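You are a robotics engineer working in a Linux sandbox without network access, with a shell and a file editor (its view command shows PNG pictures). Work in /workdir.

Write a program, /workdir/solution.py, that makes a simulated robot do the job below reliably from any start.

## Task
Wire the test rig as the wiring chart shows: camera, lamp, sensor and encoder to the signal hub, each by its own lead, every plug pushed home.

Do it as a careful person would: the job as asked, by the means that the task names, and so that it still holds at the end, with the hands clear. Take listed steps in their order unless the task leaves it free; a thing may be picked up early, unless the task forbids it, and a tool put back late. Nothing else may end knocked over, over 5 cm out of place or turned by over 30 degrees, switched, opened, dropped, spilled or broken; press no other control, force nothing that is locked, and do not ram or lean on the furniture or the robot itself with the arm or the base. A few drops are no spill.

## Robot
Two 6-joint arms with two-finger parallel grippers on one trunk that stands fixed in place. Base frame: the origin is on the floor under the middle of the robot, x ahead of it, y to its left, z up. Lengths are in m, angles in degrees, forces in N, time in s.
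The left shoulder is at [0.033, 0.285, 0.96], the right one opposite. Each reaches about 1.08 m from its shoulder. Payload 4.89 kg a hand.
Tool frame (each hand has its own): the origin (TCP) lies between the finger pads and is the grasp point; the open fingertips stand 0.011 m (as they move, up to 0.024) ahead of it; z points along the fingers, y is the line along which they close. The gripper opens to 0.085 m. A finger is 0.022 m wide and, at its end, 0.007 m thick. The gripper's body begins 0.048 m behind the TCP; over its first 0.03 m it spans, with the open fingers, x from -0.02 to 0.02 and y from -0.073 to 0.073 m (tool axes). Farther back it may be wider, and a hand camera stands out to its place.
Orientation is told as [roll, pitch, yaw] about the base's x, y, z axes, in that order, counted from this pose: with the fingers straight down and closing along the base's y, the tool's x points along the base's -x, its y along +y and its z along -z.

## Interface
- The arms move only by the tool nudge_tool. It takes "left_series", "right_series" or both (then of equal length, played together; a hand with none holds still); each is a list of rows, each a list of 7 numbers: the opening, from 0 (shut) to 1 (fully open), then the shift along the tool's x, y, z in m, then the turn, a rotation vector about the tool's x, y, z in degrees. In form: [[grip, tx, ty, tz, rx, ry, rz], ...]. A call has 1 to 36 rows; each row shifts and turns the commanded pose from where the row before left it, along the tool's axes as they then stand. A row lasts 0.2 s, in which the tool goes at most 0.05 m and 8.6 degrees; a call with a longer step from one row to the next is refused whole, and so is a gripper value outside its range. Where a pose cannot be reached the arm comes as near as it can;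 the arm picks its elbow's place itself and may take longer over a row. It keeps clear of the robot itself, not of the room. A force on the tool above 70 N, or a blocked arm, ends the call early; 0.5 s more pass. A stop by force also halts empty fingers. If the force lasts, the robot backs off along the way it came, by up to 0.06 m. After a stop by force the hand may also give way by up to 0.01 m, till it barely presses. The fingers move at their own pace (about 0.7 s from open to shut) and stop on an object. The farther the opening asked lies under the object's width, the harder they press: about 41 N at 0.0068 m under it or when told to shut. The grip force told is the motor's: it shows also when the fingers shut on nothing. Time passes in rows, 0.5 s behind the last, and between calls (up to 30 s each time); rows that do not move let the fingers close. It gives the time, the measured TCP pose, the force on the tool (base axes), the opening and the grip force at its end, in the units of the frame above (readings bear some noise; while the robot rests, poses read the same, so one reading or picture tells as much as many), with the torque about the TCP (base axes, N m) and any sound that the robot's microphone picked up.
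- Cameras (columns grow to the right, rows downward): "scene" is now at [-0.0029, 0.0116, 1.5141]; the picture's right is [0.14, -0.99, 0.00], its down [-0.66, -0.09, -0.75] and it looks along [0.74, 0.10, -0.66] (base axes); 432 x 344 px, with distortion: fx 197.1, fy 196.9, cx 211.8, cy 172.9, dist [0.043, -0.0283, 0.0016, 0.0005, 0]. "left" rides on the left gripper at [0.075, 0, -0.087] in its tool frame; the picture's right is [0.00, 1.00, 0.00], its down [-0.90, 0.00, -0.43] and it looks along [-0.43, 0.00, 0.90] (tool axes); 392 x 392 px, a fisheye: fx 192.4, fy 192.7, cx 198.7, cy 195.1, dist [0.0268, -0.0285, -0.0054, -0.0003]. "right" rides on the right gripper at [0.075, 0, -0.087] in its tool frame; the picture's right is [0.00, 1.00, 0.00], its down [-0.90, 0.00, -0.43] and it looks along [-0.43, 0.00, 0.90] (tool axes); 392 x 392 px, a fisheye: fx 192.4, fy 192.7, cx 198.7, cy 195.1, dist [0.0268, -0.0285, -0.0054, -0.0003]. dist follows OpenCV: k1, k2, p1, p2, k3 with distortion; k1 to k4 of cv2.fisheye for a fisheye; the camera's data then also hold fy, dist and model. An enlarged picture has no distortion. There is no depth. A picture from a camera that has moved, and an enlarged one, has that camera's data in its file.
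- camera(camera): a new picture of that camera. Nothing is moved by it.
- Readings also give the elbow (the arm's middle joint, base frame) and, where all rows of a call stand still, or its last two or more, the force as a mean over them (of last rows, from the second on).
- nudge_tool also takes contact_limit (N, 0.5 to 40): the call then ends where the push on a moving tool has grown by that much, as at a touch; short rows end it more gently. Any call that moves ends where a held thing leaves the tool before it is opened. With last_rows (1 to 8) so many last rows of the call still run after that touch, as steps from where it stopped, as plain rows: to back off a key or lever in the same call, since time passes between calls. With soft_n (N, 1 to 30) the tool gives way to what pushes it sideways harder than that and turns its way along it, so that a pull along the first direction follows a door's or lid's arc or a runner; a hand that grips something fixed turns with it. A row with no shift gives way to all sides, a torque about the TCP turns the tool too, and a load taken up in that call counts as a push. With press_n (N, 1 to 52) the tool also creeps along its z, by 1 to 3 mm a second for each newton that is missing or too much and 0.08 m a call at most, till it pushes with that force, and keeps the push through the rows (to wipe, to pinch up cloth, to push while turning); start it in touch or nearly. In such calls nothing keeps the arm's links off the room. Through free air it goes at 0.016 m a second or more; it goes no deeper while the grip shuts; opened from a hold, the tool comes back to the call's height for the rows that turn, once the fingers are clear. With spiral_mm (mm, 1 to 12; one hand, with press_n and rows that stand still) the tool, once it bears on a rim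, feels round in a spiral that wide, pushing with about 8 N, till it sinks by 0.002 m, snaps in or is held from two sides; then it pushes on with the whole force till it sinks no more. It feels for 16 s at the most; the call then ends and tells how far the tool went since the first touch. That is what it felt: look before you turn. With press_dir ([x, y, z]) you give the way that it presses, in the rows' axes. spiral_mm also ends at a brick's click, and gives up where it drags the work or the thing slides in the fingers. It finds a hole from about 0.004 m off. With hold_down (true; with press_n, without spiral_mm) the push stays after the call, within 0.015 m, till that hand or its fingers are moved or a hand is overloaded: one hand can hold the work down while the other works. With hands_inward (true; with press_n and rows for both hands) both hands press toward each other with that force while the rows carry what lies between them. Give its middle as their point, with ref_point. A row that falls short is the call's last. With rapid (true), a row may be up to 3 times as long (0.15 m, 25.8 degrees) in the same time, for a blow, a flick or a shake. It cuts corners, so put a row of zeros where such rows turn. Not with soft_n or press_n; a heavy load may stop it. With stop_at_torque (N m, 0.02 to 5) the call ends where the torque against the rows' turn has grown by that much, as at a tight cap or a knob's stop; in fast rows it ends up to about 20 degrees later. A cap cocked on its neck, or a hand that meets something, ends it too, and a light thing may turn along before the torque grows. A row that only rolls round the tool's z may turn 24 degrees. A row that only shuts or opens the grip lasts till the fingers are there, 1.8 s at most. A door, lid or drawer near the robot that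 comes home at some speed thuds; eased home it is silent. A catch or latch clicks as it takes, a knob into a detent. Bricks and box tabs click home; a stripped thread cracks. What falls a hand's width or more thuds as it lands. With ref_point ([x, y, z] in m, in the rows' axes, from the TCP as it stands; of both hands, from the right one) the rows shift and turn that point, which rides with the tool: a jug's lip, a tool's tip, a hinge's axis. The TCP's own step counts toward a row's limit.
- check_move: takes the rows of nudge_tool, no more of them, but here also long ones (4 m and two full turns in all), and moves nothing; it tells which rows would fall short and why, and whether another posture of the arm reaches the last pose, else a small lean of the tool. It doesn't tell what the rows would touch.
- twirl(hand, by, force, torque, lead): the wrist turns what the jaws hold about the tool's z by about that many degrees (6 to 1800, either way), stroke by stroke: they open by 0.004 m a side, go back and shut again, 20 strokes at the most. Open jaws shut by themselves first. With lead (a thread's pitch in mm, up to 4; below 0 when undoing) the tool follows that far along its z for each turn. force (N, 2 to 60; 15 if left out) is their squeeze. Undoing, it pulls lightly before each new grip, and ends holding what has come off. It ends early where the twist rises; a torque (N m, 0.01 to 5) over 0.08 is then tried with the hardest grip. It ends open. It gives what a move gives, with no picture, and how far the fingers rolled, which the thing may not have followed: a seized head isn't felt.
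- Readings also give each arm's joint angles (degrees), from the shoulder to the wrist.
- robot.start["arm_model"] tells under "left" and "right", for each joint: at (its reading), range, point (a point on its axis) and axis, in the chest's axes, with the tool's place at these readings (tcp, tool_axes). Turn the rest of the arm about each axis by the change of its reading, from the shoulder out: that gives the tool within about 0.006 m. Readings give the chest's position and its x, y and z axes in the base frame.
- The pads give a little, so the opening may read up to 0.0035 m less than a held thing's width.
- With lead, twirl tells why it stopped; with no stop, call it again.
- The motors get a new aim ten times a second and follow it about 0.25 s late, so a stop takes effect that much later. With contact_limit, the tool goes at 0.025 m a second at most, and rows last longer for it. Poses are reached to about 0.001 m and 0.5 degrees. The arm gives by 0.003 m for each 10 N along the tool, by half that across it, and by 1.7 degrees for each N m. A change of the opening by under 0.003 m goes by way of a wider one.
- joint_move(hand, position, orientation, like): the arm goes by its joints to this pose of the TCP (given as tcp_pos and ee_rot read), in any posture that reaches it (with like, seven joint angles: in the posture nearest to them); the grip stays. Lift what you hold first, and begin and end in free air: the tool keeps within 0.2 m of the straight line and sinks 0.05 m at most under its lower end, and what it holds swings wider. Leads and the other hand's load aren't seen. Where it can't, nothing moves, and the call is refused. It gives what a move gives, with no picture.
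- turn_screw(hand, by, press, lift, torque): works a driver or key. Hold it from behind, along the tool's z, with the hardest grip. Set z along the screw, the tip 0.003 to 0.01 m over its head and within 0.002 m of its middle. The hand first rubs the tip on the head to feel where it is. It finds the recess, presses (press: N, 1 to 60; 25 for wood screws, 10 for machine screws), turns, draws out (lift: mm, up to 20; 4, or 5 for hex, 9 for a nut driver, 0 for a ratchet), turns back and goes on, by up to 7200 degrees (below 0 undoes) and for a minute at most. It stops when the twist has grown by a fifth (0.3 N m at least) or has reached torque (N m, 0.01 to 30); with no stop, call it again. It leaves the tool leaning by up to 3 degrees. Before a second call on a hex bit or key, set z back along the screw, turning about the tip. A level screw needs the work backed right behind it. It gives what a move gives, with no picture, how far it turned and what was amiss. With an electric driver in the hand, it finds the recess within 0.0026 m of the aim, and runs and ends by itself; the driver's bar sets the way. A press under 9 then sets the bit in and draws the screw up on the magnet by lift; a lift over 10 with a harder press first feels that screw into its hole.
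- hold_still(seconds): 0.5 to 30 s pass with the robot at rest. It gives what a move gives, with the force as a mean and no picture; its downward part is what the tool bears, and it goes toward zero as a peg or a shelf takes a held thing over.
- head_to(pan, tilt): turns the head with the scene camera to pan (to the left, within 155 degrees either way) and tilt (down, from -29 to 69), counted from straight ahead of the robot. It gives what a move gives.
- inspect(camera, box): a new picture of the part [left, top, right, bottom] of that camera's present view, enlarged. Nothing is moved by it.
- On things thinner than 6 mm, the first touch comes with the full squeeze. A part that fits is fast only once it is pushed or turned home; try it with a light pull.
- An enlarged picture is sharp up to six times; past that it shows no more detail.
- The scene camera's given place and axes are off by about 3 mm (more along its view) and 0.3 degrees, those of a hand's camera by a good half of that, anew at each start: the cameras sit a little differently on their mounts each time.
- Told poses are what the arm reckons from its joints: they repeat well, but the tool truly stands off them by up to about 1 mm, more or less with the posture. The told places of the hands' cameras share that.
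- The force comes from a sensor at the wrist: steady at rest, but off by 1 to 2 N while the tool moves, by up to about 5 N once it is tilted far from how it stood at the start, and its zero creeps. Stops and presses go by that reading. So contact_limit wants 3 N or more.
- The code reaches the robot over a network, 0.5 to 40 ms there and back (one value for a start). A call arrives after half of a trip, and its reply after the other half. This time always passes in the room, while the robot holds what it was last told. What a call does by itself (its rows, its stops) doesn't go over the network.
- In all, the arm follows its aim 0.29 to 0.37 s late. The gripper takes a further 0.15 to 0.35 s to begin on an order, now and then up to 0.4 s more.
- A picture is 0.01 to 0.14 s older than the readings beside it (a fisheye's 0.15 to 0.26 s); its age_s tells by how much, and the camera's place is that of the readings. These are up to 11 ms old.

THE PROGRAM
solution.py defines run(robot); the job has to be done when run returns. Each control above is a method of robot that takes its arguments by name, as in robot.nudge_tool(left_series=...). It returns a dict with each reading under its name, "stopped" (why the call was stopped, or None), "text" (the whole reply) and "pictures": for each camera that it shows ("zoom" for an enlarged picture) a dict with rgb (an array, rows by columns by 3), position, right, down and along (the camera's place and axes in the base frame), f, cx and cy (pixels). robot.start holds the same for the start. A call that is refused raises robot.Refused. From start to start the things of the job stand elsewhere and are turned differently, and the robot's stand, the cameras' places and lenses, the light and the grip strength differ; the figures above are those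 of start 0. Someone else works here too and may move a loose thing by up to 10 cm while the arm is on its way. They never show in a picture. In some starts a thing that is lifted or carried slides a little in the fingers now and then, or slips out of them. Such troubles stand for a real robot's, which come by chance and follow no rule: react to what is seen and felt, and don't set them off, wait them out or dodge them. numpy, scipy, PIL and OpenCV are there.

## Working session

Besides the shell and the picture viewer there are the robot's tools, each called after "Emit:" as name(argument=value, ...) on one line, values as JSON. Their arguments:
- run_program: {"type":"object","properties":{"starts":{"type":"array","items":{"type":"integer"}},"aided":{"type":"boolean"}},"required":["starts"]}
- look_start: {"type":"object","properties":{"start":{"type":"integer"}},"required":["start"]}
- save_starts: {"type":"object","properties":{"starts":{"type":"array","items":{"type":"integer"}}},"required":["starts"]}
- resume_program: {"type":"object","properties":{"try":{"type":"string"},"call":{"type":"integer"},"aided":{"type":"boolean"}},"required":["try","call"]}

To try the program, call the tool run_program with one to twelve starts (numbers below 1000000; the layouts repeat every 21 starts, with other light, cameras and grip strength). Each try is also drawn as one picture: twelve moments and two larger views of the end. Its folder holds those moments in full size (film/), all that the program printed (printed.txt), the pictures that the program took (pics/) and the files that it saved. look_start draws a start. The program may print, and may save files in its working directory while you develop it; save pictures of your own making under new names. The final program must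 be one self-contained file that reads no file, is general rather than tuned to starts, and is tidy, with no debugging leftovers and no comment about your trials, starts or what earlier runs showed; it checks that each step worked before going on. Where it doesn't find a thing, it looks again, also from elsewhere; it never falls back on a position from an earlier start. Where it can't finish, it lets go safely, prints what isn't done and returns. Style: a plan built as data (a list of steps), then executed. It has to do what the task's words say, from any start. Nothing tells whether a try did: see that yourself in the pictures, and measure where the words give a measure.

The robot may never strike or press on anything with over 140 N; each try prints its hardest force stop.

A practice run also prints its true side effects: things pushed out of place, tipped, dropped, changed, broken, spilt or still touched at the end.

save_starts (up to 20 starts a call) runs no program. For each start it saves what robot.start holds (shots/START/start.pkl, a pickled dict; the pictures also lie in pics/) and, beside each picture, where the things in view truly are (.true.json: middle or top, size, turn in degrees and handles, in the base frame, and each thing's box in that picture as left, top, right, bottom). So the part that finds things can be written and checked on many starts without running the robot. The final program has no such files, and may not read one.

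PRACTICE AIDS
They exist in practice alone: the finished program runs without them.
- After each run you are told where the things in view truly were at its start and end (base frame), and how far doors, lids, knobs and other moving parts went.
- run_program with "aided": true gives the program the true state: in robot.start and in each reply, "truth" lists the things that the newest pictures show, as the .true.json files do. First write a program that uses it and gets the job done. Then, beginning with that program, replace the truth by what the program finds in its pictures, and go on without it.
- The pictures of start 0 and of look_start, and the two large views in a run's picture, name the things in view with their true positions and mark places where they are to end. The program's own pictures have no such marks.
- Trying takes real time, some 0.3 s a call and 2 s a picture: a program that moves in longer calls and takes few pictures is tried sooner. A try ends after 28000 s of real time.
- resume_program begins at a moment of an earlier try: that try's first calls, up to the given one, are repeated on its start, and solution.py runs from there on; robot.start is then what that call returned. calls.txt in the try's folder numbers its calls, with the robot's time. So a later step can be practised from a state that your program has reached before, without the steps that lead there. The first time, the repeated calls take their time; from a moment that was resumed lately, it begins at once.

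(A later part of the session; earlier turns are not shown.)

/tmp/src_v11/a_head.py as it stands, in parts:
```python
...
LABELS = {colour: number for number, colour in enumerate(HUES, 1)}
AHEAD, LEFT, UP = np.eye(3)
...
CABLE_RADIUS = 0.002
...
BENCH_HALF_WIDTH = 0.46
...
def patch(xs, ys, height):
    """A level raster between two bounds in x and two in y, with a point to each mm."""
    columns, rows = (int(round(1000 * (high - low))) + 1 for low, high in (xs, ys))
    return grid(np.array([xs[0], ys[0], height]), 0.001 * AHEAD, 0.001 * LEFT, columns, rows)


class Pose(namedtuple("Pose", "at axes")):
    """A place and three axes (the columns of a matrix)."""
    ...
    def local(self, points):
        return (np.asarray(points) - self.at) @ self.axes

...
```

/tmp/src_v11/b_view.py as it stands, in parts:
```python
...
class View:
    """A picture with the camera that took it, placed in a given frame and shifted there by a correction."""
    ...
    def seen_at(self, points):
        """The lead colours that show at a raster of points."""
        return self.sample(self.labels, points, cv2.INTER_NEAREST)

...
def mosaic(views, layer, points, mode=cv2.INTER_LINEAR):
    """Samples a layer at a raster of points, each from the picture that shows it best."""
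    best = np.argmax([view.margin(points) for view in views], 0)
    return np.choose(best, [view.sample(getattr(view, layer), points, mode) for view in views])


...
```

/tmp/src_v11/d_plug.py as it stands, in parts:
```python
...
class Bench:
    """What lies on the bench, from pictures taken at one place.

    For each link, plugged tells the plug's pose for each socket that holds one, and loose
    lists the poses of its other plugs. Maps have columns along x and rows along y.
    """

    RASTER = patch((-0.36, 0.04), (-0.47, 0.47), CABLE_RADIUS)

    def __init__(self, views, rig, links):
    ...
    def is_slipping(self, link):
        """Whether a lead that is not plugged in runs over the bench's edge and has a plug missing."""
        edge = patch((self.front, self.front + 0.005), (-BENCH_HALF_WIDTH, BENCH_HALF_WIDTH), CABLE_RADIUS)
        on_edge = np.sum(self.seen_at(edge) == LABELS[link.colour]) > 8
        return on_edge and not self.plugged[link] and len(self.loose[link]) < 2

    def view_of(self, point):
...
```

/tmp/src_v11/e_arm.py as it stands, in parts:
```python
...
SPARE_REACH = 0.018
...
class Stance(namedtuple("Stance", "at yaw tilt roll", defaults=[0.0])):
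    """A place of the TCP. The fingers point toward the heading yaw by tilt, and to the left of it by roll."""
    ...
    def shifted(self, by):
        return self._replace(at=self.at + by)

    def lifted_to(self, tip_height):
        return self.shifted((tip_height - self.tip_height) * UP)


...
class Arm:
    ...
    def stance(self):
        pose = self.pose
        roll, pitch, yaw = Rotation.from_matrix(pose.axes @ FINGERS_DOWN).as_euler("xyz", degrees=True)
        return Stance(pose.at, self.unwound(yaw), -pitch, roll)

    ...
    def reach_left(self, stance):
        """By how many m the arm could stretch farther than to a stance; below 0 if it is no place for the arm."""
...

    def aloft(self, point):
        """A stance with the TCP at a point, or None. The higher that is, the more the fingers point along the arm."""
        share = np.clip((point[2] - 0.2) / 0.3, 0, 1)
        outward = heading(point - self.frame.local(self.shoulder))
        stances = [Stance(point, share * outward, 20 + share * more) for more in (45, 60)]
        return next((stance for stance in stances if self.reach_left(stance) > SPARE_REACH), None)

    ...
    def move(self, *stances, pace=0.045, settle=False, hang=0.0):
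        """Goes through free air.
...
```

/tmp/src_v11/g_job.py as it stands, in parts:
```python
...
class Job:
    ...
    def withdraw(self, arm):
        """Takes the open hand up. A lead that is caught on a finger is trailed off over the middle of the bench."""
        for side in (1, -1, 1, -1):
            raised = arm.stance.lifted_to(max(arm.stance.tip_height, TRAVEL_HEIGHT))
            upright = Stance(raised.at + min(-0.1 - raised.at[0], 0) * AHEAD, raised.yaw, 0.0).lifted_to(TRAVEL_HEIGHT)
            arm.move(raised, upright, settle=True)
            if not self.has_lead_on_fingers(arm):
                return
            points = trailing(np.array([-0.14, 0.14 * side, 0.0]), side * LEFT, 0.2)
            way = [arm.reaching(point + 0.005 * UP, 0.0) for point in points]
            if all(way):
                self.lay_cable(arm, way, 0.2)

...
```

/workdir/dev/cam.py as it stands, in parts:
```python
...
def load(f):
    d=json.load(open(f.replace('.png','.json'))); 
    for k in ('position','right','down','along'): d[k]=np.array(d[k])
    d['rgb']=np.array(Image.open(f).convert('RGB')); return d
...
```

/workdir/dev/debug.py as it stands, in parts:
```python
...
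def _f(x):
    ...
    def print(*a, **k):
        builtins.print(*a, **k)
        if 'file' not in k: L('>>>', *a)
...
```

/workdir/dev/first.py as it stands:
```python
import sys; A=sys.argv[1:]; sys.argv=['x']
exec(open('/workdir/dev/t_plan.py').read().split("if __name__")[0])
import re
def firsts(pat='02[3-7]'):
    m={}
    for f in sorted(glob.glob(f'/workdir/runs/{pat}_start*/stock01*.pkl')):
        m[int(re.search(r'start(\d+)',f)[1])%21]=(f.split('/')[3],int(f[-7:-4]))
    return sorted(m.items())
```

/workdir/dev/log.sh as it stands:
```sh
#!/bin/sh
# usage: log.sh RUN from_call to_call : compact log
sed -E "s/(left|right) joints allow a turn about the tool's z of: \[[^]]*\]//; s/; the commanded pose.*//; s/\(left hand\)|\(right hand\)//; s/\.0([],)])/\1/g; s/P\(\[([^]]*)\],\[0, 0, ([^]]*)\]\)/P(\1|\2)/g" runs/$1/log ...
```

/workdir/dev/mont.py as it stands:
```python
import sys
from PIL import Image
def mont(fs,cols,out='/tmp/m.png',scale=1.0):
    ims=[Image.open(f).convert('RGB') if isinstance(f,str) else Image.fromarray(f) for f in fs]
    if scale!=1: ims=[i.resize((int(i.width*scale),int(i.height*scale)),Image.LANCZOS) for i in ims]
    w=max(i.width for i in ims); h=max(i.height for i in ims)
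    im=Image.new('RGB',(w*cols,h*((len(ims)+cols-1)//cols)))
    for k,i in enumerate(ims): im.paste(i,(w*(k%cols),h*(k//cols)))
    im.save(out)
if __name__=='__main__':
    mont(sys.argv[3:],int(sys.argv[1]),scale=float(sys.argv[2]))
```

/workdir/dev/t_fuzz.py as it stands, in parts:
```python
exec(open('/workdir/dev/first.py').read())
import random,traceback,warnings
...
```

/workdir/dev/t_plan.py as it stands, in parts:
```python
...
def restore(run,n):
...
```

```bash
cd /workdir && for r in 852 857 840; do python3 dev/steps.sh 037_start$r | grep -v 'seat>'; done; python3 dev/mont.py 2 0.8 $(for r in 840 852 855 857; do ls runs/037_start$r/map*.png | tail -n 1; done); grep -n -B12 'fell short' runs/037_start852/log.txt | cut -c1-260
```

```text
037_start852
#28 blue plug l (-126,-75|100) c0.04 land(-123,278) plug>2
#49 blue plug l (-120,284|52) c0.00 plug>0
#67 yellow plug l (-106,-155|108) c0.40 t0 land(-150,-68) plug>1
#88 yellow plug l (-181,-64|-68) c0.00 plug>4
#106 green cable l (-66,124|-100) c2.24 land(-97,-90)
#142 green plug l (-97,-119|60) c0.00 land(-123,-177) plug>3
#162 green plug r (-166,-143|-28) c0.00 plug>6
#180 red plug l (-113,93|-36) c5.70 !setback: a lead lies over the red plug
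#190 red cable l (-22,294|-27) c0.58 land(-109,-105) !left arm fell short
#211 red plug r (-137,-124|108) c0.00 land(-110,-266) plug>5
#232 red plug r (-118,-258|-36) c0.00 plug>7
037_start857
#28 blue plug l (-107,-8|100) c0.00 land(-150,313) plug>2
#49 blue plug l (-173,282|60) c0.00 plug>0
#67 yellow plug l (-79,-114|108) c0.40 t0 land(-110,-21) plug>1
#88 yellow plug l (-95,-8|-20) c0.00 plug>4
#106 green cable l (-92,214|-92) c2.46 land(-97,-90)
#142 green plug r (-96,-119|68) c0.10 land(-123,-178) plug>3
#163 green plug r (-132,-193|-28) c0.00 plug>6
#181 red plug l (-129,82|-116) c0.00 land(-111,-253) plug>5
#202 red plug r (-15,-75|0) c0.00 PULL [pop] land(-111,-81) plug>7
#223 red plug l (-135,-69|52) c0.00 plug>5
037_start840
#28 blue plug l (-143,16|76) c0.00 land(-135,45) plug>0
#49 blue plug l (-165,68|-52) c0.00 plug>2
#67 yellow plug r (-82,-143|84) c0.34 land(-110,-21) plug>1
#88 yellow plug l (-89,-13|-36) c0.00 plug>4
#106 green cable l (-51,294|3) c0.13 land(-109,-75)
#127 green plug l (-111,-70|84) c0.70 t0 !fingers came down on something
#138 green plug l (-81,-90|92) c1.90 t10 land(-110,-166) plug>3
#173 green plug r (-151,-184|-60) c0.00 plug>6
#191 red cable l (-184,350|11) c0.26 land(-109,-300)
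#212 red plug r (-74,-287|-108) c0.00 land(-114,-215) plug>5
#233 red plug r (-118,-236|-28) c0.00 plug>7
164-#195 t=361.5 lift_cable left red [S([-30.6, 344.7, 72.1],-27.0,18.0,9), S([-22.6, 344.7, 318.5],-27.0,0.0)] 0.24500000000000002
165-#197 t=367.9 lay_cable left [S([-126.6, -39.3, 303.5],195.0,-0.0), S([-121.4, -58.6, 268.5],195.0,-0.0), S([-96.8, -160.4, 204.4],195.0,-6.3,8), S([-76.2, -245.2, 120.1],195.0,-11.7,16), S([-58.6, -316.2, 28.4],195.0,-16.4,25)] 0.24500000000000002
166-#200 t=381.4 keep_on_bench red move
167-#203 stock front -0.237
168-       blue in {0: -0.4} loose [(-46, -203, -12)]
169-       yellow in {1: 0.3} loose []
170-       green in {} loose []
171-       red in {} loose [(-138, -125, 108), (-50, -121, 124)]
172-#203 t=381.4 append [-109.0, -105.0, 7.5]
173-      #204 left S([-58.6, -316.1, 30.7],-164.8,-16.5,25) F[-0.1, 1.0, 3.7] gap 0.0164 
174-      #206 left S([-68.7, -314.8, 165.9],-165.1,-12.5,19) F[-0.1, 0.8, 0.7] gap 0.0164 left hand out of reach, approached as far as the arm can: row 5 (row 5: joint 3 at its end (1 is at the shoulder); short by 0.006 m and 5.0 degrees) 
175-      #207 left S([-71.0, -314.1, 164.8],-165.2,-12.4,19) F[0.1, 1.0, 0.4] gap 0.0164 left hand out of reach, approached as far as the arm can: row 1 (row 1: joint 3 at its end (1 is at the shoulder); short by 0.006 m and 5.0 degrees) 
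176:>>> setback: the left arm fell short
```

View /tmp/m.png

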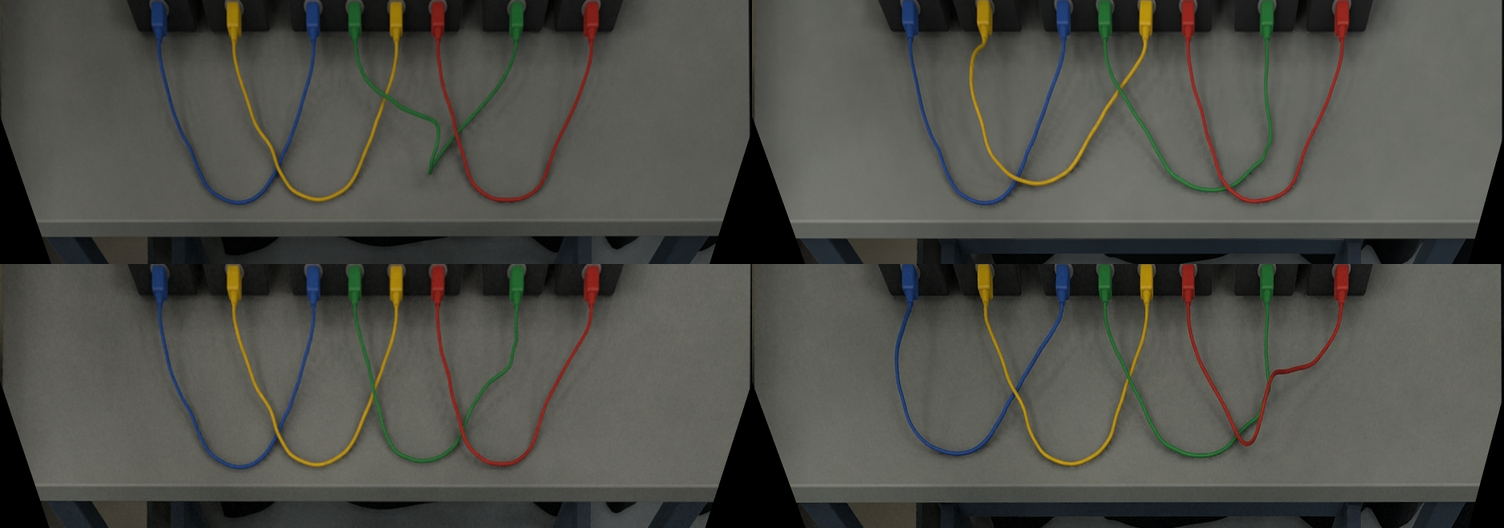

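```bash
cd /workdir && grep -c 'fell short' runs/0[23]*/log.txt | grep -v ':0'; cat > dev/t_slip.py <<'E'
exec(open('/workdir/dev/first.py').read())
ims=[]
for d in sorted(glob.glob('/workdir/runs/03[1-9]_start*')+glob.glob('/workdir/runs/030_start644')+glob.glob('/workdir/runs/04*_start*')):
    run=d.split('/')[-1]
    if not os.path.exists(d+'/log.txt'): continue
    t=open(d+'/log.txt').read()
    for m in re.finditer(r'keep_on_bench (\w+) move\n(.*?) append ',t,flags=re.S):
        for n in re.findall(r'#(\d+) stock',m[2]):
            job=restore(run,int(n)); b=job.bench; l=[l for l in job.links if l.colour==m[1]][0]
            cnt=[int(np.sum(b.seen_at(patch((b.front+a,b.front+a+0.004),(-0.46,0.46),CABLE_RADIUS))==LABELS[m[1]])) for a in (0.005,0,-0.005,-0.01,-0.015,-0.02,-0.03)]
            if cnt[1] or cnt[3]: print(run,n,m[1],len(b.loose[l]),b.is_slipping(l),cnt); ims.append(f'{d}/map{int(n):03d}.png')
print(' '.join(ims),file=open('/tmp/ims.txt','w'))
E
python3 dev/t_slip.py; ls runs/03[1-4]*/map*.png | tr '\n' ' '
```

```text
runs/027_start485/log.txt:1
runs/037_start852/log.txt:1
035_start710 120 green 0 True [192, 94, 0, 0, 0, 0, 0]
035_start710 130 green 0 True [113, 205, 74, 0, 0, 0, 0]
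035_start710 140 green 0 True [165, 171, 6, 0, 0, 0, 0]
035_start710 150 green 0 True [130, 206, 40, 0, 0, 0, 0]
runs/031_start644/map141.png runs/032_start644/map141.png runs/033_start644/map141.png runs/034_start644/map141.png runs/034_start644/map145.png runs/034_start644/map153.png runs/034_start644/map161.png 
```

```bash
cd /workdir && dev/log.sh 037_start852 106 142 | cut -c1-200 | head -30; cat >> dev/t_slip.py <<'E'
for run,n in (('030_start644',141),('034_start644',145),('034_start644',153),('034_start644',161)):
    if not os.path.exists(f'/workdir/runs/{run}/stock{n}.pkl'): print('no',run,n); continue
    job=restore(run,int(n)); b=job.bench
    print(run,n,[int(np.sum(b.seen_at(patch((b.front+a,b.front+a+0.004),(-0.46,0.46),CABLE_RADIUS))==LABELS['green'])) for a in (0.005,0,-0.005,-0.01,-0.015,-0.02,-0.03)])
E
sed -i 's/^for d in sorted(\(.*\)):$/for d in (sorted(\1) if not A else []):/' dev/t_slip.py; python3 dev/t_slip.py x
```

```text
#106 stock front -0.237
       green in {} loose [(-72, -33, -124), (-112, -9, -124)]
       red in {} loose [(-151, 62, -132), (-188, 93, -132)]
      option 9.70 left plug_in
      option 5.69 left append
#106 t=197.1 grip_cable green Hold(c=2.24 left P(-66.4, 124.5, 2|-100) t=0)
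#111 t=208.9 lift_cable left green [S([-66.4, 174.5, 73.5],-100,0), S([-66.4, 174.5, 411],-100,0)] 0.33749999999999997
#113 t=216.6 lay_cable left [S([-83, -22.4, 395.6],-15,9.8,-2), S([-88.1, -41.7, 360.6],-15,9.7,-2), S([-126.2, -184.5, 272.9],-15,9.2,-4), S([-158.2, -304.8, 158.1],-15,8.6,-5), S([-184.8, -392.4, 30
#117 t=232.3 keep_on_bench green move
#120 stock front -0.237
       green in {} loose []
       red in {} loose []
#120 t=232.3 append [-97, -90, 7.5]
      #123 left S([-185.6, -390.2, 165.6],-15.1,13.1,-9) F[-0.1, 0.6, 0.7] gap 0.0164 left hand out of reach, approached as far as the arm can: row 5 (row 5: joint 3 at its end (1 is at the shoulder);
#128 stock front -0.237
       green in {} loose [(-67, -315, 36), (-97, -120, 60)]
       red in {} loose [(-115, 94, -36)]
      option 0.00 left seat_plug
#128 t=242.4 grip_plug yellow Hold(c=0.00 left P(-17.6, 170.6, 30|0) t=20)
      #130 fit P([-18.1, 170.6, 31.1],[-0.6, 2.3, -0.9]) d=P([-0.5, -0, 1.1],[-0.6, 2.3, -0.9]) fill 1.00 cov 0.00 m 0.085
#133 t=252.7 seat_plug left 1
      #134 left S([-25.6, 170.8, 52.5],-1,19.5) F[0.5, 0.5, 0.6] gap 0.015 stopped in row 9 : LIMIT
#142 stock front -0.237
       green in {} loose [(-67, -315, 36), (-97, -120, 60)]
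       red in {} loose [(-114, 93, -36)]
      option 0.01 left plug_in
#142 t=262.5 grip_plug green Hold(c=0.00 left P(-97.3, -119.6, 7.5|60) t=20)
030_start644 141 [0, 0, 0, 0, 0, 0, 0]
034_start644 145 [21, 23, 24, 24, 22, 22, 25]
034_start644 153 [0, 0, 0, 0, 0, 0, 0]
034_start644 161 [0, 0, 0, 0, 0, 0, 0]
```

```bash
cd /workdir && python3 - <<'E'
def sub(p, old, new):
    s=open(p).read()
    assert s.count(old)==1, (p, old, s.count(old))
    open(p,'w').write(s.replace(old,new))
sub('src/d_plug.py','''        edge = patch((self.front, self.front + 0.005), (-BENCH_HALF_WIDTH, BENCH_HALF_WIDTH), CABLE_RADIUS)
        on_edge = np.sum(self.seen_at(edge) == LABELS[link.colour]) > 8
        return on_edge and not self.plugged[link] and len(self.loose[link]) < 2
''','''        beyond = patch((self.front - 0.012, self.front - 0.007), (-BENCH_HALF_WIDTH, BENCH_HALF_WIDTH), CABLE_RADIUS)
        hangs_over = np.sum(self.seen_at(beyond) == LABELS[link.colour]) > 8
        return hangs_over and not self.plugged[link] and len(self.loose[link]) < 2
''')
sub('src/e_arm.py','''    def aloft(self, point):
''','''    def drawn_in(self, stance):
        """A stance, shifted along the bench toward the shoulder as far as the arm's reach asks."""
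        across = (self.frame.local(self.shoulder) - stance.at) * LEFT
        stances = (stance.shifted(share * across) for share in np.arange(0, 1, 0.05))
        return next((shifted for shifted in stances if self.reach_left(shifted) > SPARE_REACH), stance)

    def aloft(self, point):
''')
sub('src/g_job.py','''            arm.move(raised, upright, settle=True)
''','''            arm.move(arm.drawn_in(raised), arm.drawn_in(upright), settle=True)
''')
E
./build.sh; cat > dev/t_slip2.py <<'E'
exec(open('/workdir/dev/first.py').read())
import random
files=sorted(glob.glob('/workdir/runs/03[05-9]_start*/stock*.pkl')); random.seed(1); random.shuffle(files)
k=0
for f in files[:160]:
    run,n=f.split('/')[3],int(f[-7:-4])
    d=pickle.load(open(f,'rb')); views=[View(p,Pose(*d['frame'])) for p in d['pictures']]
    s=mosaic(views,'labels',patch((d['front']-0.012,d['front']-0.007),(-0.46,0.46),CABLE_RADIUS),cv2.INTER_NEAREST)
    c={col:int(np.sum(s==l)) for col,l in LABELS.items() if np.sum(s==l)}
    if c: print(run,n,c,end='; ')
job=restore('034_start644',145); print('real',job.bench.is_slipping(job.links[2]))
job=restore('037_start852',203); a=job.arms[0]
s=Stance(np.array([-0.0586,-0.3161,0.0607]),-164.8,-16.5,25).lifted_to(0.14); u=Stance(np.array([-0.1,-0.316,0.1]),-164.8,0).lifted_to(0.14)
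for x in (s,u): print(_f(x),a.reach_left(x),_f(a.drawn_in(x)))
E
python3 dev/t_slip2.py
```

```text
1715 solution.py
030_start632 88 {'yellow': 21}; 030_start649 350 {'green': 58, 'blue': 214}; 035_start697 106 {'red': 89}; 035_start705 183 {'green': 59}; 035_start697 88 {'red': 86, 'yellow': 126}; 035_start708 178 {'blue': 597}; 037_start858 106 {'red': 78}; 035_start697 67 {'red': 86}; 035_start695 88 {'yellow': 191}; 037_start849 120 {'blue': 229}; 030_start645 49 {'blue': 147}; 030_start645 161 {'green': 120}; 035_start695 148 {'green': 116}; 037_start846 88 {'red': 16, 'yellow': 21}; 035_start711 161 {'red': 80}; 035_start707 208 {'red': 203}; 030_start644 206 {'red': 94}; 030_start646 126 {'green': 83}; 035_start697 166 {'red': 89}; 037_start852 162 {'green': 57}; 030_start647 139 {'green': 84}; 035_start700 49 {'red': 93, 'blue': 126}; 035_start708 207 {'red': 89}; 035_start707 88 {'yellow': 112}; 030_start644 49 {'blue': 108}; 035_start710 49 {'blue': 103}; 037_start859 161 {'green': 144}; 035_start711 128 {'red': 84}; 035_start697 12 {'red': 93, 'blue': 127}; 030_start636 49 {'red': 13}; 037_start844 49 {'red': 90, 'blue': 109}; 037_start844 169 {'green': 143}; 035_start705 49 {'blue': 183}; 035_start711 149 {'red': 80}; 035_start703 127 {'red': 87, 'green': 142}; 035_start697 148 {'red': 89, 'green': 149}; 035_start695 119 {'blue': 392}; 030_start642 170 {'green': 73}; 030_start649 332 {'red': 14, 'green': 57, 'blue': 211}; 037_start852 88 {'yellow': 147}; 037_start854 148 {'green': 99}; 035_start697 208 {'red': 117}; 035_start711 12 {'red': 80, 'blue': 118}; 030_start649 255 {'blue': 71}; 035_start695 49 {'blue': 125}; 037_start855 12 {'blue': 83}; 030_start642 208 {'red': 68}; 030_start649 49 {'blue': 147}; 037_start844 161 {'green': 135, 'blue': 706}; 037_start854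 187 {'red': 142}; 037_start842 187 {'red': 85}; 037_start846 106 {'red': 15}; 037_start846 128 {'red': 16}; 037_start858 67 {'red': 75}; real True
S([-58.6, -316.1, 166.4],-164.8,-16.5,25) 0.016306799647259673 S([-58.6, -282.4, 166.4],-164.8,-16.5,25)
S([-100.0, -316.0, 163.5],-164.8,0.0) -0.07314850781713511 S([-100.0, -147.8, 163.5],-164.8,0.0)
```

Emit:
run_program(starts=[883,887,889,890,892,893,894,895,896,898,899,901], aided=false)

```text
start 883: the program ran to its end; ended at 521 s after 303 calls; force stops 0; side effects: none; picture: runs/038_start883/film.png
truly, at the start (base frame, m): blue lead middle [0.73, -0.135, 0.743]; blue plug middle [0.776, -0.015, 0.747], turned 170.0 degrees; blue plug middle [0.729, -0.006, 0.747], turned 170.0 degrees; yellow lead middle [0.804, -0.239, 0.743]; yellow plug middle [0.825, -0.112, 0.747], turned -179.0 degrees; yellow plug middle [0.777, -0.113, 0.747], turned -179.0 degrees; green lead middle [0.826, 0.213, 0.743]; green plug middle [0.785, 0.091, 0.747], turned -8.0 degrees; green plug middle [0.833, 0.084, 0.747], turned -8.0 degrees; red lead middle [0.677, 0.324, 0.743]; red plug middle [0.7, 0.197, 0.747], turned 21.0 degrees; red plug middle [0.745, 0.214, 0.747], turned 21.0 degrees; wash bowl middle [0.75, 0.62, 0.938], turned 180.0 degrees
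truly, at the end (base frame, m): blue lead middle [0.739, 0.18, 0.753]; blue plug middle [0.859, 0.09, 0.77], turned 90.0 degrees; blue plug middle [0.859, 0.274, 0.77], turned 92.0 degrees; yellow lead middle [0.74, 0.085, 0.754]; yellow plug middle [0.859, -0.01, 0.77], turned 90.0 degrees; yellow plug middle [0.859, 0.184, 0.77], turned 91.0 degrees; green lead middle [0.74, -0.06, 0.755]; green plug middle [0.859, -0.155, 0.77], turned 90.0 degrees; green plug middle [0.859, 0.039, 0.77], turned 90.0 degrees; red lead middle [0.74, -0.147, 0.754]; red plug middle [0.859, -0.245, 0.77], turned 90.0 degrees; red plug middle [0.859, -0.06, 0.77], turned 90.0 degrees; wash bowl middle [0.75, 0.62, 0.938], turned 180.0 degrees
all leads are connected as the chart shows

start 887: the program ran to its end; ended at 456 s after 268 calls; force stops 0; side effects: none; picture: runs/038_start887/film.png
truly, at the start (base frame, m): blue lead middle [0.676, -0.152, 0.743]; blue plug middle [0.714, -0.027, 0.747], turned 178.0 degrees; blue plug middle [0.666, -0.025, 0.747], turned 178.0 degrees; yellow lead middle [0.725, -0.258, 0.743]; yellow plug middle [0.764, -0.136, 0.747], turned 173.0 degrees; yellow plug middle [0.717, -0.13, 0.747], turned 173.0 degrees; green lead middle [0.787, 0.195, 0.743]; green plug middle [0.739, 0.083, 0.747], turned -24.0 degrees; green plug middle [0.783, 0.063, 0.747], turned -24.0 degrees; red lead middle [0.595, 0.251, 0.741]; red plug middle [0.651, 0.135, 0.747], turned 36.0 degrees; red plug middle [0.69, 0.163, 0.747], turned 36.0 degrees; wash bowl middle [0.7, 0.57, 0.938], turned 180.0 degrees
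truly, at the end (base frame, m): blue lead middle [0.693, 0.11, 0.762]; blue plug middle [0.809, 0.04, 0.77], turned 90.0 degrees; blue plug middle [0.809, 0.224, 0.77], turned 92.0 degrees; yellow lead middle [0.691, 0.033, 0.755]; yellow plug middle [0.809, -0.06, 0.77], turned 90.0 degrees; yellow plug middle [0.809, 0.135, 0.77], turned 90.0 degrees; green lead middle [0.691, -0.113, 0.752]; green plug middle [0.809, -0.206, 0.77], turned 91.0 degrees; green plug middle [0.809, -0.01, 0.77], turned 90.0 degrees; red lead middle [0.69, -0.194, 0.753]; red plug middle [0.809, -0.295, 0.77], turned 90.0 degrees; red plug middle [0.809, -0.11, 0.77], turned 90.0 degrees; wash bowl middle [0.7, 0.57, 0.938], turned 180.0 degrees
all leads are connected as the chart shows

start 889: the program ran to its end; ended at 554 s after 311 calls; force stops 0; side effects: none; picture: runs/038_start889/film.png
truly, at the start (base frame, m): blue lead middle [0.67, -0.04, 0.743]; blue plug middle [0.725, 0.077, 0.747], turned 166.0 degrees; blue plug middle [0.678, 0.089, 0.747], turned 166.0 degrees; yellow lead middle [0.736, -0.169, 0.743]; yellow plug middle [0.789, -0.052, 0.747], turned 166.0 degrees; yellow plug middle [0.743, -0.04, 0.747], turned 166.0 degrees; green lead middle [0.741, 0.291, 0.743]; green plug middle [0.738, 0.162, 0.747], turned 9.0 degrees; green plug middle [0.785, 0.17, 0.747], turned 9.0 degrees; red lead middle [0.632, 0.324, 0.743]; red plug middle [0.648, 0.197, 0.747], turned 18.0 degrees; red plug middle [0.694, 0.212, 0.747], turned 18.0 degrees; wash bowl middle [0.7, 0.67, 0.938], turned 180.0 degrees
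truly, at the end (base frame, m): blue lead middle [0.69, 0.235, 0.754]; blue plug middle [0.809, 0.14, 0.77], turned 90.0 degrees; blue plug middle [0.809, 0.325, 0.771], turned 90.0 degrees; yellow lead middle [0.691, 0.138, 0.753]; yellow plug middle [0.809, 0.039, 0.77], turned 90.0 degrees; yellow plug middle [0.809, 0.234, 0.77], turned 90.0 degrees; green lead middle [0.69, -0.006, 0.753]; green plug middle [0.809, -0.105, 0.77], turned 90.0 degrees; green plug middle [0.809, 0.09, 0.77], turned 90.0 degrees; red lead middle [0.689, -0.103, 0.755]; red plug middle [0.809, -0.195, 0.77], turned 90.0 degrees; red plug middle [0.809, -0.01, 0.77], turned 90.0 degrees; wash bowl middle [0.7, 0.67, 0.938], turned 180.0 degrees
all leads are connected as the chart shows

start 890: the program ran to its end; ended at 447 s after 268 calls; force stops 0; side effects: none; picture: runs/038_start890/film.png
truly, at the start (base frame, m): blue lead middle [0.633, -0.077, 0.743]; blue plug middle [0.704, 0.031, 0.747], turned 157.0 degrees; blue plug middle [0.66, 0.05, 0.747], turned 157.0 degrees; yellow lead middle [0.781, -0.082, 0.743]; yellow plug middle [0.801, 0.045, 0.747], turned -178.0 degrees; yellow plug middle [0.753, 0.044, 0.747], turned -178.0 degrees; green lead middle [0.751, 0.326, 0.743]; green plug middle [0.724, 0.2, 0.747], turned -2.0 degrees; green plug middle [0.772, 0.199, 0.747], turned -2.0 degrees; red lead middle [0.686, 0.25, 0.743]; red plug middle [0.659, 0.127, 0.747], turned -8.0 degrees; red plug middle [0.706, 0.121, 0.747], turned -8.0 degrees; wash bowl middle [0.7, 0.67, 0.938], turned 180.0 degrees
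truly, at the end (base frame, m): blue lead middle [0.69, 0.231, 0.753]; blue plug middle [0.809, 0.14, 0.77], turned 90.0 degrees; blue plug middle [0.809, 0.325, 0.77], turned 90.0 degrees; yellow lead middle [0.691, 0.136, 0.753]; yellow plug middle [0.809, 0.04, 0.77], turned 90.0 degrees; yellow plug middle [0.809, 0.234, 0.77], turned 90.0 degrees; green lead middle [0.691, -0.006, 0.753]; green plug middle [0.809, -0.105, 0.77], turned 90.0 degrees; green plug middle [0.809, 0.09, 0.77], turned 90.0 degrees; red lead middle [0.689, -0.101, 0.754]; red plug middle [0.809, -0.195, 0.77], turned 90.0 degrees; red plug middle [0.809, -0.01, 0.77], turned 90.0 degrees; wash bowl middle [0.7, 0.67, 0.938], turned 180.0 degrees
all leads are connected as the chart shows

start 892: the program ran to its end; ended at 492 s after 282 calls; force stops 0; side effects: none; picture: runs/038_start892/film.png
truly, at the start (base frame, m): blue lead middle [0.619, -0.286, 0.743]; blue plug middle [0.682, -0.173, 0.747], turned 161.0 degrees; blue plug middle [0.637, -0.158, 0.747], turned 161.0 degrees; yellow lead middle [0.721, -0.271, 0.743]; yellow plug middle [0.78, -0.157, 0.747], turned 164.0 degrees; yellow plug middle [0.734, -0.143, 0.747], turned 164.0 degrees; green lead middle [0.787, 0.172, 0.743]; green plug middle [0.733, 0.066, 0.747], turned -31.0 degrees; green plug middle [0.774, 0.041, 0.747], turned -31.0 degrees; red lead middle [0.597, 0.279, 0.741]; red plug middle [0.634, 0.155, 0.747], turned 27.0 degrees; red plug middle [0.677, 0.178, 0.747], turned 27.0 degrees; wash bowl middle [0.7, 0.62, 0.938], turned 180.0 degrees
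truly, at the end (base frame, m): blue lead middle [0.69, 0.182, 0.754]; blue plug middle [0.809, 0.09, 0.77], turned 90.0 degrees; blue plug middle [0.809, 0.275, 0.77], turned 90.0 degrees; yellow lead middle [0.69, 0.085, 0.754]; yellow plug middle [0.809, -0.01, 0.77], turned 89.0 degrees; yellow plug middle [0.809, 0.184, 0.77], turned 91.0 degrees; green lead middle [0.691, -0.068, 0.754]; green plug middle [0.809, -0.155, 0.77], turned 90.0 degrees; green plug middle [0.809, 0.04, 0.77], turned 90.0 degrees; red lead middle [0.689, -0.148, 0.754]; red plug middle [0.809, -0.245, 0.77], turned 90.0 degrees; red plug middle [0.809, -0.06, 0.77], turned 90.0 degrees; wash bowl middle [0.7, 0.62, 0.938], turned 180.0 degrees
all leads are connected as the chart shows

start 893: the program ran to its end; ended at 570 s after 321 calls; force stops 0; side effects: none; picture: runs/038_start893/film.png
truly, at the start (base frame, m): blue lead middle [0.711, -0.115, 0.744]; blue plug middle [0.701, 0.013, 0.747], turned -164.0 degrees; blue plug middle [0.655, 0.0, 0.747], turned -164.0 degrees; yellow lead middle [0.757, -0.185, 0.743]; yellow plug middle [0.784, -0.059, 0.747], turned 179.0 degrees; yellow plug middle [0.736, -0.058, 0.747], turned 179.0 degrees; green lead middle [0.749, 0.263, 0.743]; green plug middle [0.745, 0.134, 0.747], turned 9.0 degrees; green plug middle [0.793, 0.142, 0.747], turned 9.0 degrees; red lead middle [0.651, 0.298, 0.743]; red plug middle [0.622, 0.172, 0.747], turned -2.0 degrees; red plug middle [0.67, 0.17, 0.747], turned -2.0 degrees; wash bowl middle [0.7, 0.62, 0.938], turned 180.0 degrees
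truly, at the end (base frame, m): blue lead middle [0.694, 0.165, 0.759]; blue plug middle [0.809, 0.09, 0.77], turned 90.0 degrees; blue plug middle [0.809, 0.275, 0.77], turned 90.0 degrees; yellow lead middle [0.69, 0.087, 0.755]; yellow plug middle [0.809, -0.01, 0.77], turned 90.0 degrees; yellow plug middle [0.809, 0.185, 0.77], turned 90.0 degrees; green lead middle [0.696, -0.065, 0.765]; green plug middle [0.809, 0.04, 0.77], turned 90.0 degrees; green plug middle [0.809, -0.155, 0.77], turned -32.0 degrees; red lead middle [0.689, -0.151, 0.754]; red plug middle [0.809, -0.245, 0.77], turned 90.0 degrees; red plug middle [0.808, -0.06, 0.771], turned 90.0 degrees; wash bowl middle [0.7, 0.62, 0.938], turned 180.0 degrees
setback: the fingers came down on something
all leads are connected as the chart shows

start 894: the program ran to its end; ended at 775 s after 451 calls; force stops 0; side effects: none; picture: runs/038_start894/film.png
truly, at the start (base frame, m): blue lead middle [0.733, -0.142, 0.743]; blue plug middle [0.749, -0.012, 0.747], turned -171.0 degrees; blue plug middle [0.702, -0.02, 0.747], turned -171.0 degrees; yellow lead middle [0.822, -0.209, 0.743]; yellow plug middle [0.816, -0.08, 0.747], turned -166.0 degrees; yellow plug middle [0.769, -0.091, 0.747], turned -166.0 degrees; green lead middle [0.829, 0.161, 0.744]; green plug middle [0.763, 0.058, 0.747], turned -33.0 degrees; green plug middle [0.803, 0.032, 0.747], turned -33.0 degrees; red lead middle [0.785, 0.242, 0.743]; red plug middle [0.687, 0.158, 0.747], turned -38.0 degrees; red plug middle [0.725, 0.128, 0.747], turned -38.0 degrees
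truly, at the end (base frame, m): blue lead middle [0.74, 0.239, 0.754]; blue plug middle [0.859, 0.14, 0.77], turned 90.0 degrees; blue plug middle [0.859, 0.325, 0.77], turned 89.0 degrees; yellow lead middle [0.744, 0.153, 0.762]; yellow plug middle [0.859, 0.039, 0.77], turned 91.0 degrees; yellow plug middle [0.859, 0.235, 0.77], turned 90.0 degrees; green lead middle [0.743, -0.023, 0.756]; green plug middle [0.859, -0.105, 0.77], turned 90.0 degrees; green plug middle [0.859, 0.09, 0.77], turned 90.0 degrees; red lead middle [0.742, -0.108, 0.755]; red plug middle [0.859, -0.195, 0.77], turned 90.0 degrees; red plug middle [0.859, -0.01, 0.77], turned 90.0 degrees; wash bowl middle [0.75, 0.67, 0.938], turned 180.0 degrees
setback: a lead lies over the green plug
setback: a lead lies over the green plug
setback: a lead lies over the green plug
setback: a lead lies over the green plug
setback: a lead lies over the green plug
setback: a lead lies over the green plug
setback: a lead lies over the green plug
setback: a lead lies over the green plug
setback: a lead lies over the green plug
setback: a lead lies over the green plug
setback: a lead lies over the green plug
setback: a lead lies over the green plug
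all leads are connected as the chart shows

start 895: the program ran to its end; ended at 519 s after 289 calls; force stops 0; side effects: none; picture: runs/038_start895/film.png
truly, at the start (base frame, m): blue lead middle [0.754, -0.076, 0.744]; blue plug middle [0.835, 0.026, 0.747], turned 156.0 degrees; blue plug middle [0.791, 0.045, 0.747], turned 156.0 degrees; yellow lead middle [0.767, -0.197, 0.743]; yellow plug middle [0.798, -0.072, 0.747], turned 177.0 degrees; yellow plug middle [0.75, -0.069, 0.747], turned 177.0 degrees; green lead middle [0.831, 0.298, 0.743]; green plug middle [0.794, 0.176, 0.747], turned -11.0 degrees; green plug middle [0.841, 0.168, 0.747], turned -11.0 degrees; red lead middle [0.68, 0.175, 0.743]; red plug middle [0.665, 0.047, 0.747], turned 4.0 degrees; red plug middle [0.713, 0.051, 0.747], turned 4.0 degrees; wash bowl middle [0.75, 0.62, 0.938], turned 180.0 degrees
truly, at the end (base frame, m): blue lead middle [0.74, 0.186, 0.754]; blue plug middle [0.859, 0.09, 0.77], turned 90.0 degrees; blue plug middle [0.859, 0.275, 0.771], turned 90.0 degrees; yellow lead middle [0.74, 0.086, 0.754]; yellow plug middle [0.859, -0.01, 0.77], turned 90.0 degrees; yellow plug middle [0.859, 0.185, 0.77], turned 90.0 degrees; green lead middle [0.741, -0.069, 0.756]; green plug middle [0.859, -0.155, 0.77], turned 90.0 degrees; green plug middle [0.859, 0.04, 0.77], turned 90.0 degrees; red lead middle [0.739, -0.153, 0.754]; red plug middle [0.859, -0.245, 0.77], turned 90.0 degrees; red plug middle [0.859, -0.061, 0.77], turned 90.0 degrees; wash bowl middle [0.75, 0.62, 0.938], turned 180.0 degrees
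all leads are connected as the chart shows

start 896: the program ran to its end; ended at 667 s after 368 calls; force stops 0; side effects: none; picture: runs/038_start896/film.png
truly, at the start (base frame, m): blue lead middle [0.683, -0.192, 0.743]; blue plug middle [0.686, -0.063, 0.747], turned -171.0 degrees; blue plug middle [0.639, -0.071, 0.747], turned -171.0 degrees; yellow lead middle [0.76, -0.139, 0.743]; yellow plug middle [0.776, -0.011, 0.747], turned -176.0 degrees; yellow plug middle [0.728, -0.014, 0.747], turned -176.0 degrees; green lead middle [0.703, 0.277, 0.743]; green plug middle [0.732, 0.152, 0.747], turned 24.0 degrees; green plug middle [0.776, 0.171, 0.747], turned 24.0 degrees; red lead middle [0.714, 0.188, 0.748]; red plug middle [0.637, 0.087, 0.747], turned -26.0 degrees; red plug middle [0.681, 0.066, 0.747], turned -26.0 degrees; wash bowl middle [0.7, 0.62, 0.938], turned 180.0 degrees
truly, at the end (base frame, m): blue lead middle [0.69, 0.188, 0.753]; blue plug middle [0.809, 0.09, 0.77], turned 89.0 degrees; blue plug middle [0.809, 0.275, 0.77], turned 90.0 degrees; yellow lead middle [0.691, 0.083, 0.753]; yellow plug middle [0.809, -0.01, 0.77], turned 90.0 degrees; yellow plug middle [0.809, 0.185, 0.77], turned 90.0 degrees; green lead middle [0.691, -0.056, 0.754]; green plug middle [0.809, -0.155, 0.77], turned 89.0 degrees; green plug middle [0.809, 0.039, 0.77], turned 90.0 degrees; red lead middle [0.689, -0.15, 0.756]; red plug middle [0.808, -0.245, 0.771], turned 90.0 degrees; red plug middle [0.809, -0.06, 0.77], turned 90.0 degrees; wash bowl middle [0.7, 0.62, 0.938], turned 180.0 degrees
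setback: the red cable is not where it was seen
all leads are connected as the chart shows

start 898: the program ran to its end; ended at 556 s after 314 calls; force stops 0; side effects: none; picture: runs/038_start898/film.png
truly, at the start (base frame, m): blue lead middle [0.697, -0.086, 0.743]; blue plug middle [0.771, 0.019, 0.747], turned 156.0 degrees; blue plug middle [0.727, 0.039, 0.747], turned 156.0 degrees; yellow lead middle [0.731, -0.221, 0.743]; yellow plug middle [0.759, -0.096, 0.747], turned 178.0 degrees; yellow plug middle [0.711, -0.094, 0.747], turned 178.0 degrees; green lead middle [0.738, 0.281, 0.743]; green plug middle [0.728, 0.153, 0.747], turned 6.0 degrees; green plug middle [0.776, 0.158, 0.747], turned 6.0 degrees; red lead middle [0.651, 0.25, 0.743]; red plug middle [0.62, 0.125, 0.747], turned -3.0 degrees; red plug middle [0.668, 0.123, 0.747], turned -3.0 degrees; wash bowl middle [0.7, 0.62, 0.938], turned 180.0 degrees; measuring jug middle [0.9, 0.75, 0.972], turned 20.0 degrees; spray bottle middle [1.08, 0.61, 1.035], turned -160.0 degrees
truly, at the end (base frame, m): blue lead middle [0.692, 0.186, 0.755]; blue plug middle [0.809, 0.275, 0.77], turned -91.0 degrees; blue plug middle [0.809, 0.09, 0.77], turned 90.0 degrees; yellow lead middle [0.69, 0.087, 0.754]; yellow plug middle [0.809, -0.01, 0.77], turned 90.0 degrees; yellow plug middle [0.809, 0.185, 0.77], turned 90.0 degrees; green lead middle [0.69, -0.056, 0.753]; green plug middle [0.809, -0.155, 0.77], turned 90.0 degrees; green plug middle [0.809, 0.04, 0.77], turned 90.0 degrees; red lead middle [0.689, -0.155, 0.753]; red plug middle [0.809, -0.245, 0.77], turned 90.0 degrees; red plug middle [0.809, -0.06, 0.77], turned 90.0 degrees; wash bowl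 middle [0.7, 0.62, 0.938], turned 180.0 degrees
all leads are connected as the chart shows

start 899: the program ran to its end; ended at 565 s after 321 calls; force stops 0; side effects: none; picture: runs/038_start899/film.png
truly, at the start (base frame, m): blue lead middle [0.751, -0.074, 0.743]; blue plug middle [0.767, 0.055, 0.747], turned -171.0 degrees; blue plug middle [0.72, 0.048, 0.747], turned -171.0 degrees; yellow lead middle [0.839, -0.166, 0.743]; yellow plug middle [0.84, -0.034, 0.747], turned -159.0 degrees; yellow plug middle [0.795, -0.051, 0.747], turned -159.0 degrees; green lead middle [0.81, 0.273, 0.745]; green plug middle [0.793, 0.151, 0.748], turned 6.0 degrees; green plug middle [0.839, 0.143, 0.747], turned 4.0 degrees; red lead middle [0.78, 0.272, 0.743]; red plug middle [0.704, 0.169, 0.747], turned -26.0 degrees; red plug middle [0.746, 0.148, 0.747], turned -21.0 degrees; wash bowl middle [0.75, 0.67, 0.938], turned 180.0 degrees
truly, at the end (base frame, m): blue lead middle [0.745, 0.259, 0.763]; blue plug middle [0.859, 0.14, 0.77], turned 88.0 degrees; blue plug middle [0.859, 0.325, 0.77], turned 90.0 degrees; yellow lead middle [0.74, 0.139, 0.756]; yellow plug middle [0.859, 0.04, 0.77], turned 90.0 degrees; yellow plug middle [0.859, 0.234, 0.77], turned 91.0 degrees; green lead middle [0.744, -0.022, 0.755]; green plug middle [0.859, -0.105, 0.77], turned 90.0 degrees; green plug middle [0.859, 0.09, 0.77], turned 90.0 degrees; red lead middle [0.739, -0.098, 0.754]; red plug middle [0.859, -0.195, 0.77], turned 90.0 degrees; red plug middle [0.859, -0.01, 0.77], turned 90.0 degrees; wash bowl middle [0.75, 0.67, 0.938], turned 180.0 degrees
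all leads are connected as the chart shows

start 901: the program ran to its end; ended at 579 s after 323 calls; force stops 0; side effects: none; picture: runs/038_start901/film.png
truly, at the start (base frame, m): blue lead middle [0.76, -0.357, 0.743]; blue plug middle [0.754, -0.228, 0.747], turned -167.0 degrees; blue plug middle [0.707, -0.239, 0.747], turned -167.0 degrees; yellow lead middle [0.772, -0.202, 0.744]; yellow plug middle [0.835, -0.094, 0.747], turned 156.0 degrees; yellow plug middle [0.792, -0.074, 0.747], turned 156.0 degrees; green lead middle [0.778, 0.191, 0.743]; green plug middle [0.782, 0.062, 0.747], turned 12.0 degrees; green plug middle [0.828, 0.073, 0.747], turned 12.0 degrees; red lead middle [0.757, 0.057, 0.744]; red plug middle [0.682, -0.046, 0.747], turned -26.0 degrees; red plug middle [0.725, -0.067, 0.747], turned -26.0 degrees
truly, at the end (base frame, m): blue lead middle [0.739, 0.132, 0.754]; blue plug middle [0.859, 0.04, 0.77], turned 90.0 degrees; blue plug middle [0.858, 0.225, 0.771], turned 90.0 degrees; yellow lead middle [0.741, 0.032, 0.753]; yellow plug middle [0.859, 0.135, 0.77], turned 90.0 degrees; green lead middle [0.74, -0.108, 0.754]; green plug middle [0.859, -0.205, 0.77], turned 90.0 degrees; green plug middle [0.859, -0.01, 0.77], turned 90.0 degrees; red lead middle [0.742, -0.215, 0.76]; red plug middle [0.859, -0.11, 0.769], turned 90.0 degrees; red plug middle [0.859, -0.295, 0.77], turned -90.0 degrees; wash bowl middle [0.75, 0.57, 0.938], turned 180.0 degrees
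all leads are connected as the chart shows
```

```bash
cd /workdir && python3 dev/steps.sh 038_start894 | cut -c1-130;  python3 dev/steps.sh 038_start896 | head -14; dev/log.sh 038_start894 106 128 | cut -c1-170;  dev/log.sh 038_start894 176 188 | cut -c1-170; python3 dev/mont.py 2 0.8 runs/038_start894/map106.png runs/038_start894/map196.png $(ls runs/038_start894/map*.png | sed -n '17,18p') $(ls runs/038_start901/map*.png | tail -n 1)
```

```text
038_start894
#28 blue plug l (-126,-76|100) c0.08 land(-123,277) plug>2
#49 blue plug l (-131,250|44) c0.00 plug>0
#67 yellow plug l (-106,-155|100) c0.42 t0 land(-150,-67) plug>1
#88 yellow plug l (-142,-62|-52) c0.00 plug>4
#106 green plug l (-73,-35|-124) c0.00 !setback: a lead lies over the green plug
#116 green plug l (-113,-8|-124) c0.24 !setback: a lead lies over the green plug
#126 green plug l (-73,-34|-124) c5.20 t10 !setback: a lead lies over the green plug
#136 green plug l (-113,-8|-124) c5.24 !setback: a lead lies over the green plug
#146 green plug l (-73,-35|-124) c10.00 !setback: a lead lies over the green plug
#156 green plug l (-113,-9|-124) c10.24 !setback: a lead lies over the green plug
#166 green plug l (-73,-35|-124) c15.00 !setback: a lead lies over the green plug
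#176 green plug l (-113,-8|-124) c15.24 !setback: a lead lies over the green plug
#186 green plug l (-73,-35|-124) c20.00 !setback: a lead lies over the green plug
#196 green plug l (-113,-8|-124) c20.24 !setback: a lead lies over the green plug
#206 green plug l (-73,-35|-124) c25.00 !setback: a lead lies over the green plug
#216 green plug l (-113,-8|-124) c25.24 !setback: a lead lies over the green plug
#226 red cable l (-126,206|-133) c2.54 land(-85,45)
#249 red plug l (-126,31|84) c0.00 land(-111,-253) plug>5
#270 red plug r (-143,-223|4) c0.00 plug>7
#288 green cable l (-71,135|-96) c2.17 land(-97,45)
#310 yellow plug l (-16,170|0) c0.00 seat>1
#324 green plug r (-96,-213|-12) c0.00 land(-145,-56) plug>6
#344 green plug l (-155,-47|28) c0.00 plug>3
#362 blue plug l (-15,75|0) c0.00 seat>2
#376 blue plug l (-15,260|0) c0.00 seat>0
#390 yellow plug l (-15,-25|0) c0.00 seat>4
#404 yellow plug l (-15,170|0) c0.00 seat>1
#418 red plug l (-15,-74|0) c0.00 seat>5 HOOKED
#437 red plug r (-15,-260|0) c0.00 seat>7 !all leads are connected as the chart shows
038_start896
#28 blue plug l (-139,-77|100) c0.00 land(-95,368) plug>2
#49 blue plug l (-114,330|52) c0.70 plug>0
#67 yellow plug l (-96,-28|92) c0.00 land(-110,-21) plug>1 HOOKED
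#93 yellow plug l (-103,-4|-36) c0.00 plug>4
#111 green cable l (-158,341|16) c0.02 land(-109,-90)
#133 green plug l (-194,-113|116) c0.00 land(-123,-178) plug>3
#154 green plug r (-97,-139|-28) c0.00 plug>6
#172 red cable l (-71,292|-31) c0.16 land(-109,-300)
#193 red cable r (-88,-128|-89) c0.22 !red cable is not where it was seen
#203 red cable r (-60,-79|15) c1.27 land(-109,-225)
#224 red plug r (-111,-181|-60) c0.00 land(-110,-68) plug>7
#245 red plug r (-15,-260|0) c0.00 PULL [pop] land(-134,-302) plug>5
#266 red plug r (-151,-266|-52) c0.00 plug>7
#106 stock front -0.237
       green in {} loose [(-74, -35, -124), (-113, -9, -124)]
       red in {} loose [(-151, 62, -132), (-183, 135, -124)]
      option 4.00 left plug_in
#106 t=189.7 grip_plug green Hold(c=0.00 left P(-73.7, -35.2, 7.5|-124) t=20)
      #108 fit P([-75.3, -35.2, 7.1],[-0.2, -1, -122.9]) d=P([0.9, -1.4, -0.4],[-0.2, -1, 1.1]) fill 0.70 cov 0.25 m 0.064
>>> setback: a lead lies over the green plug
#116 stock front -0.237
       green in {} loose [(-74, -35, -124), (-113, -9, -124)]
       red in {} loose [(-151, 62, -132), (-183, 135, -124)]
      option 4.45 left plug_in
#116 t=205.6 grip_plug green Hold(c=0.24 left P(-113.3, -8.8, 7.5|-124) t=20)
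      #118 fit P([-115.6, -10.3, 6],[-0.7, -2, -121]) d=P([2.5, -1.1, -1.5],[-0.7, -2, 3]) fill 0.75 cov 0.22 m 0.066
>>> setback: a lead lies over the green plug
#126 stock front -0.237
       green in {} loose [(-73, -35, -124), (-113, -9, -124)]
       red in {} loose [(-151, 62, -132), (-183, 135, -124)]
      option 9.20 left plug_in
#126 t=221.7 grip_plug green Hold(c=5.20 left P(-73.4, -34.6, 7.5|-124) t=10)
      #128 fit P([-75.3, -35, 6.5],[-0.1, -1, -122.9]) d=P([1.3, -1.3, -1],[-0.1, -1, 1.1]) fill 0.74 cov 0.24 m 0.068
>>> setback: a lead lies over the green plug
#176 stock front -0.237
       green in {} loose [(-74, -35, -124), (-113, -9, -124)]
       red in {} loose [(-151, 62, -132), (-183, 135, -124)]
      option 19.45 left plug_in
#176 t=300.9 grip_plug green Hold(c=15.24 left P(-113.2, -8.9, 7.5|-124) t=20)
      #178 fit P([-115.4, -10, 6.7],[-0.4, -1.9, -120.9]) d=P([2.2, -1.2, -0.8],[-0.4, -1.9, 3.1]) fill 0.75 cov 0.22 m 0.070
>>> setback: a lead lies over the green plug
#186 stock front -0.237
       green in {} loose [(-74, -35, -124), (-113, -9, -124)]
       red in {} loose [(-151, 62, -132), (-183, 135, -124)]
      option 24.00 left plug_in
#186 t=316.8 grip_plug green Hold(c=20.00 left P(-73.7, -35.2, 7.5|-124) t=20)
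      #188 fit P([-75.3, -35.3, 6.8],[-0, -1, -122.9]) d=P([0.9, -1.2, -0.7],[-0, -1, 1.1]) fill 0.70 cov 0.25 m 0.064
>>> setback: a lead lies over the green plug
```

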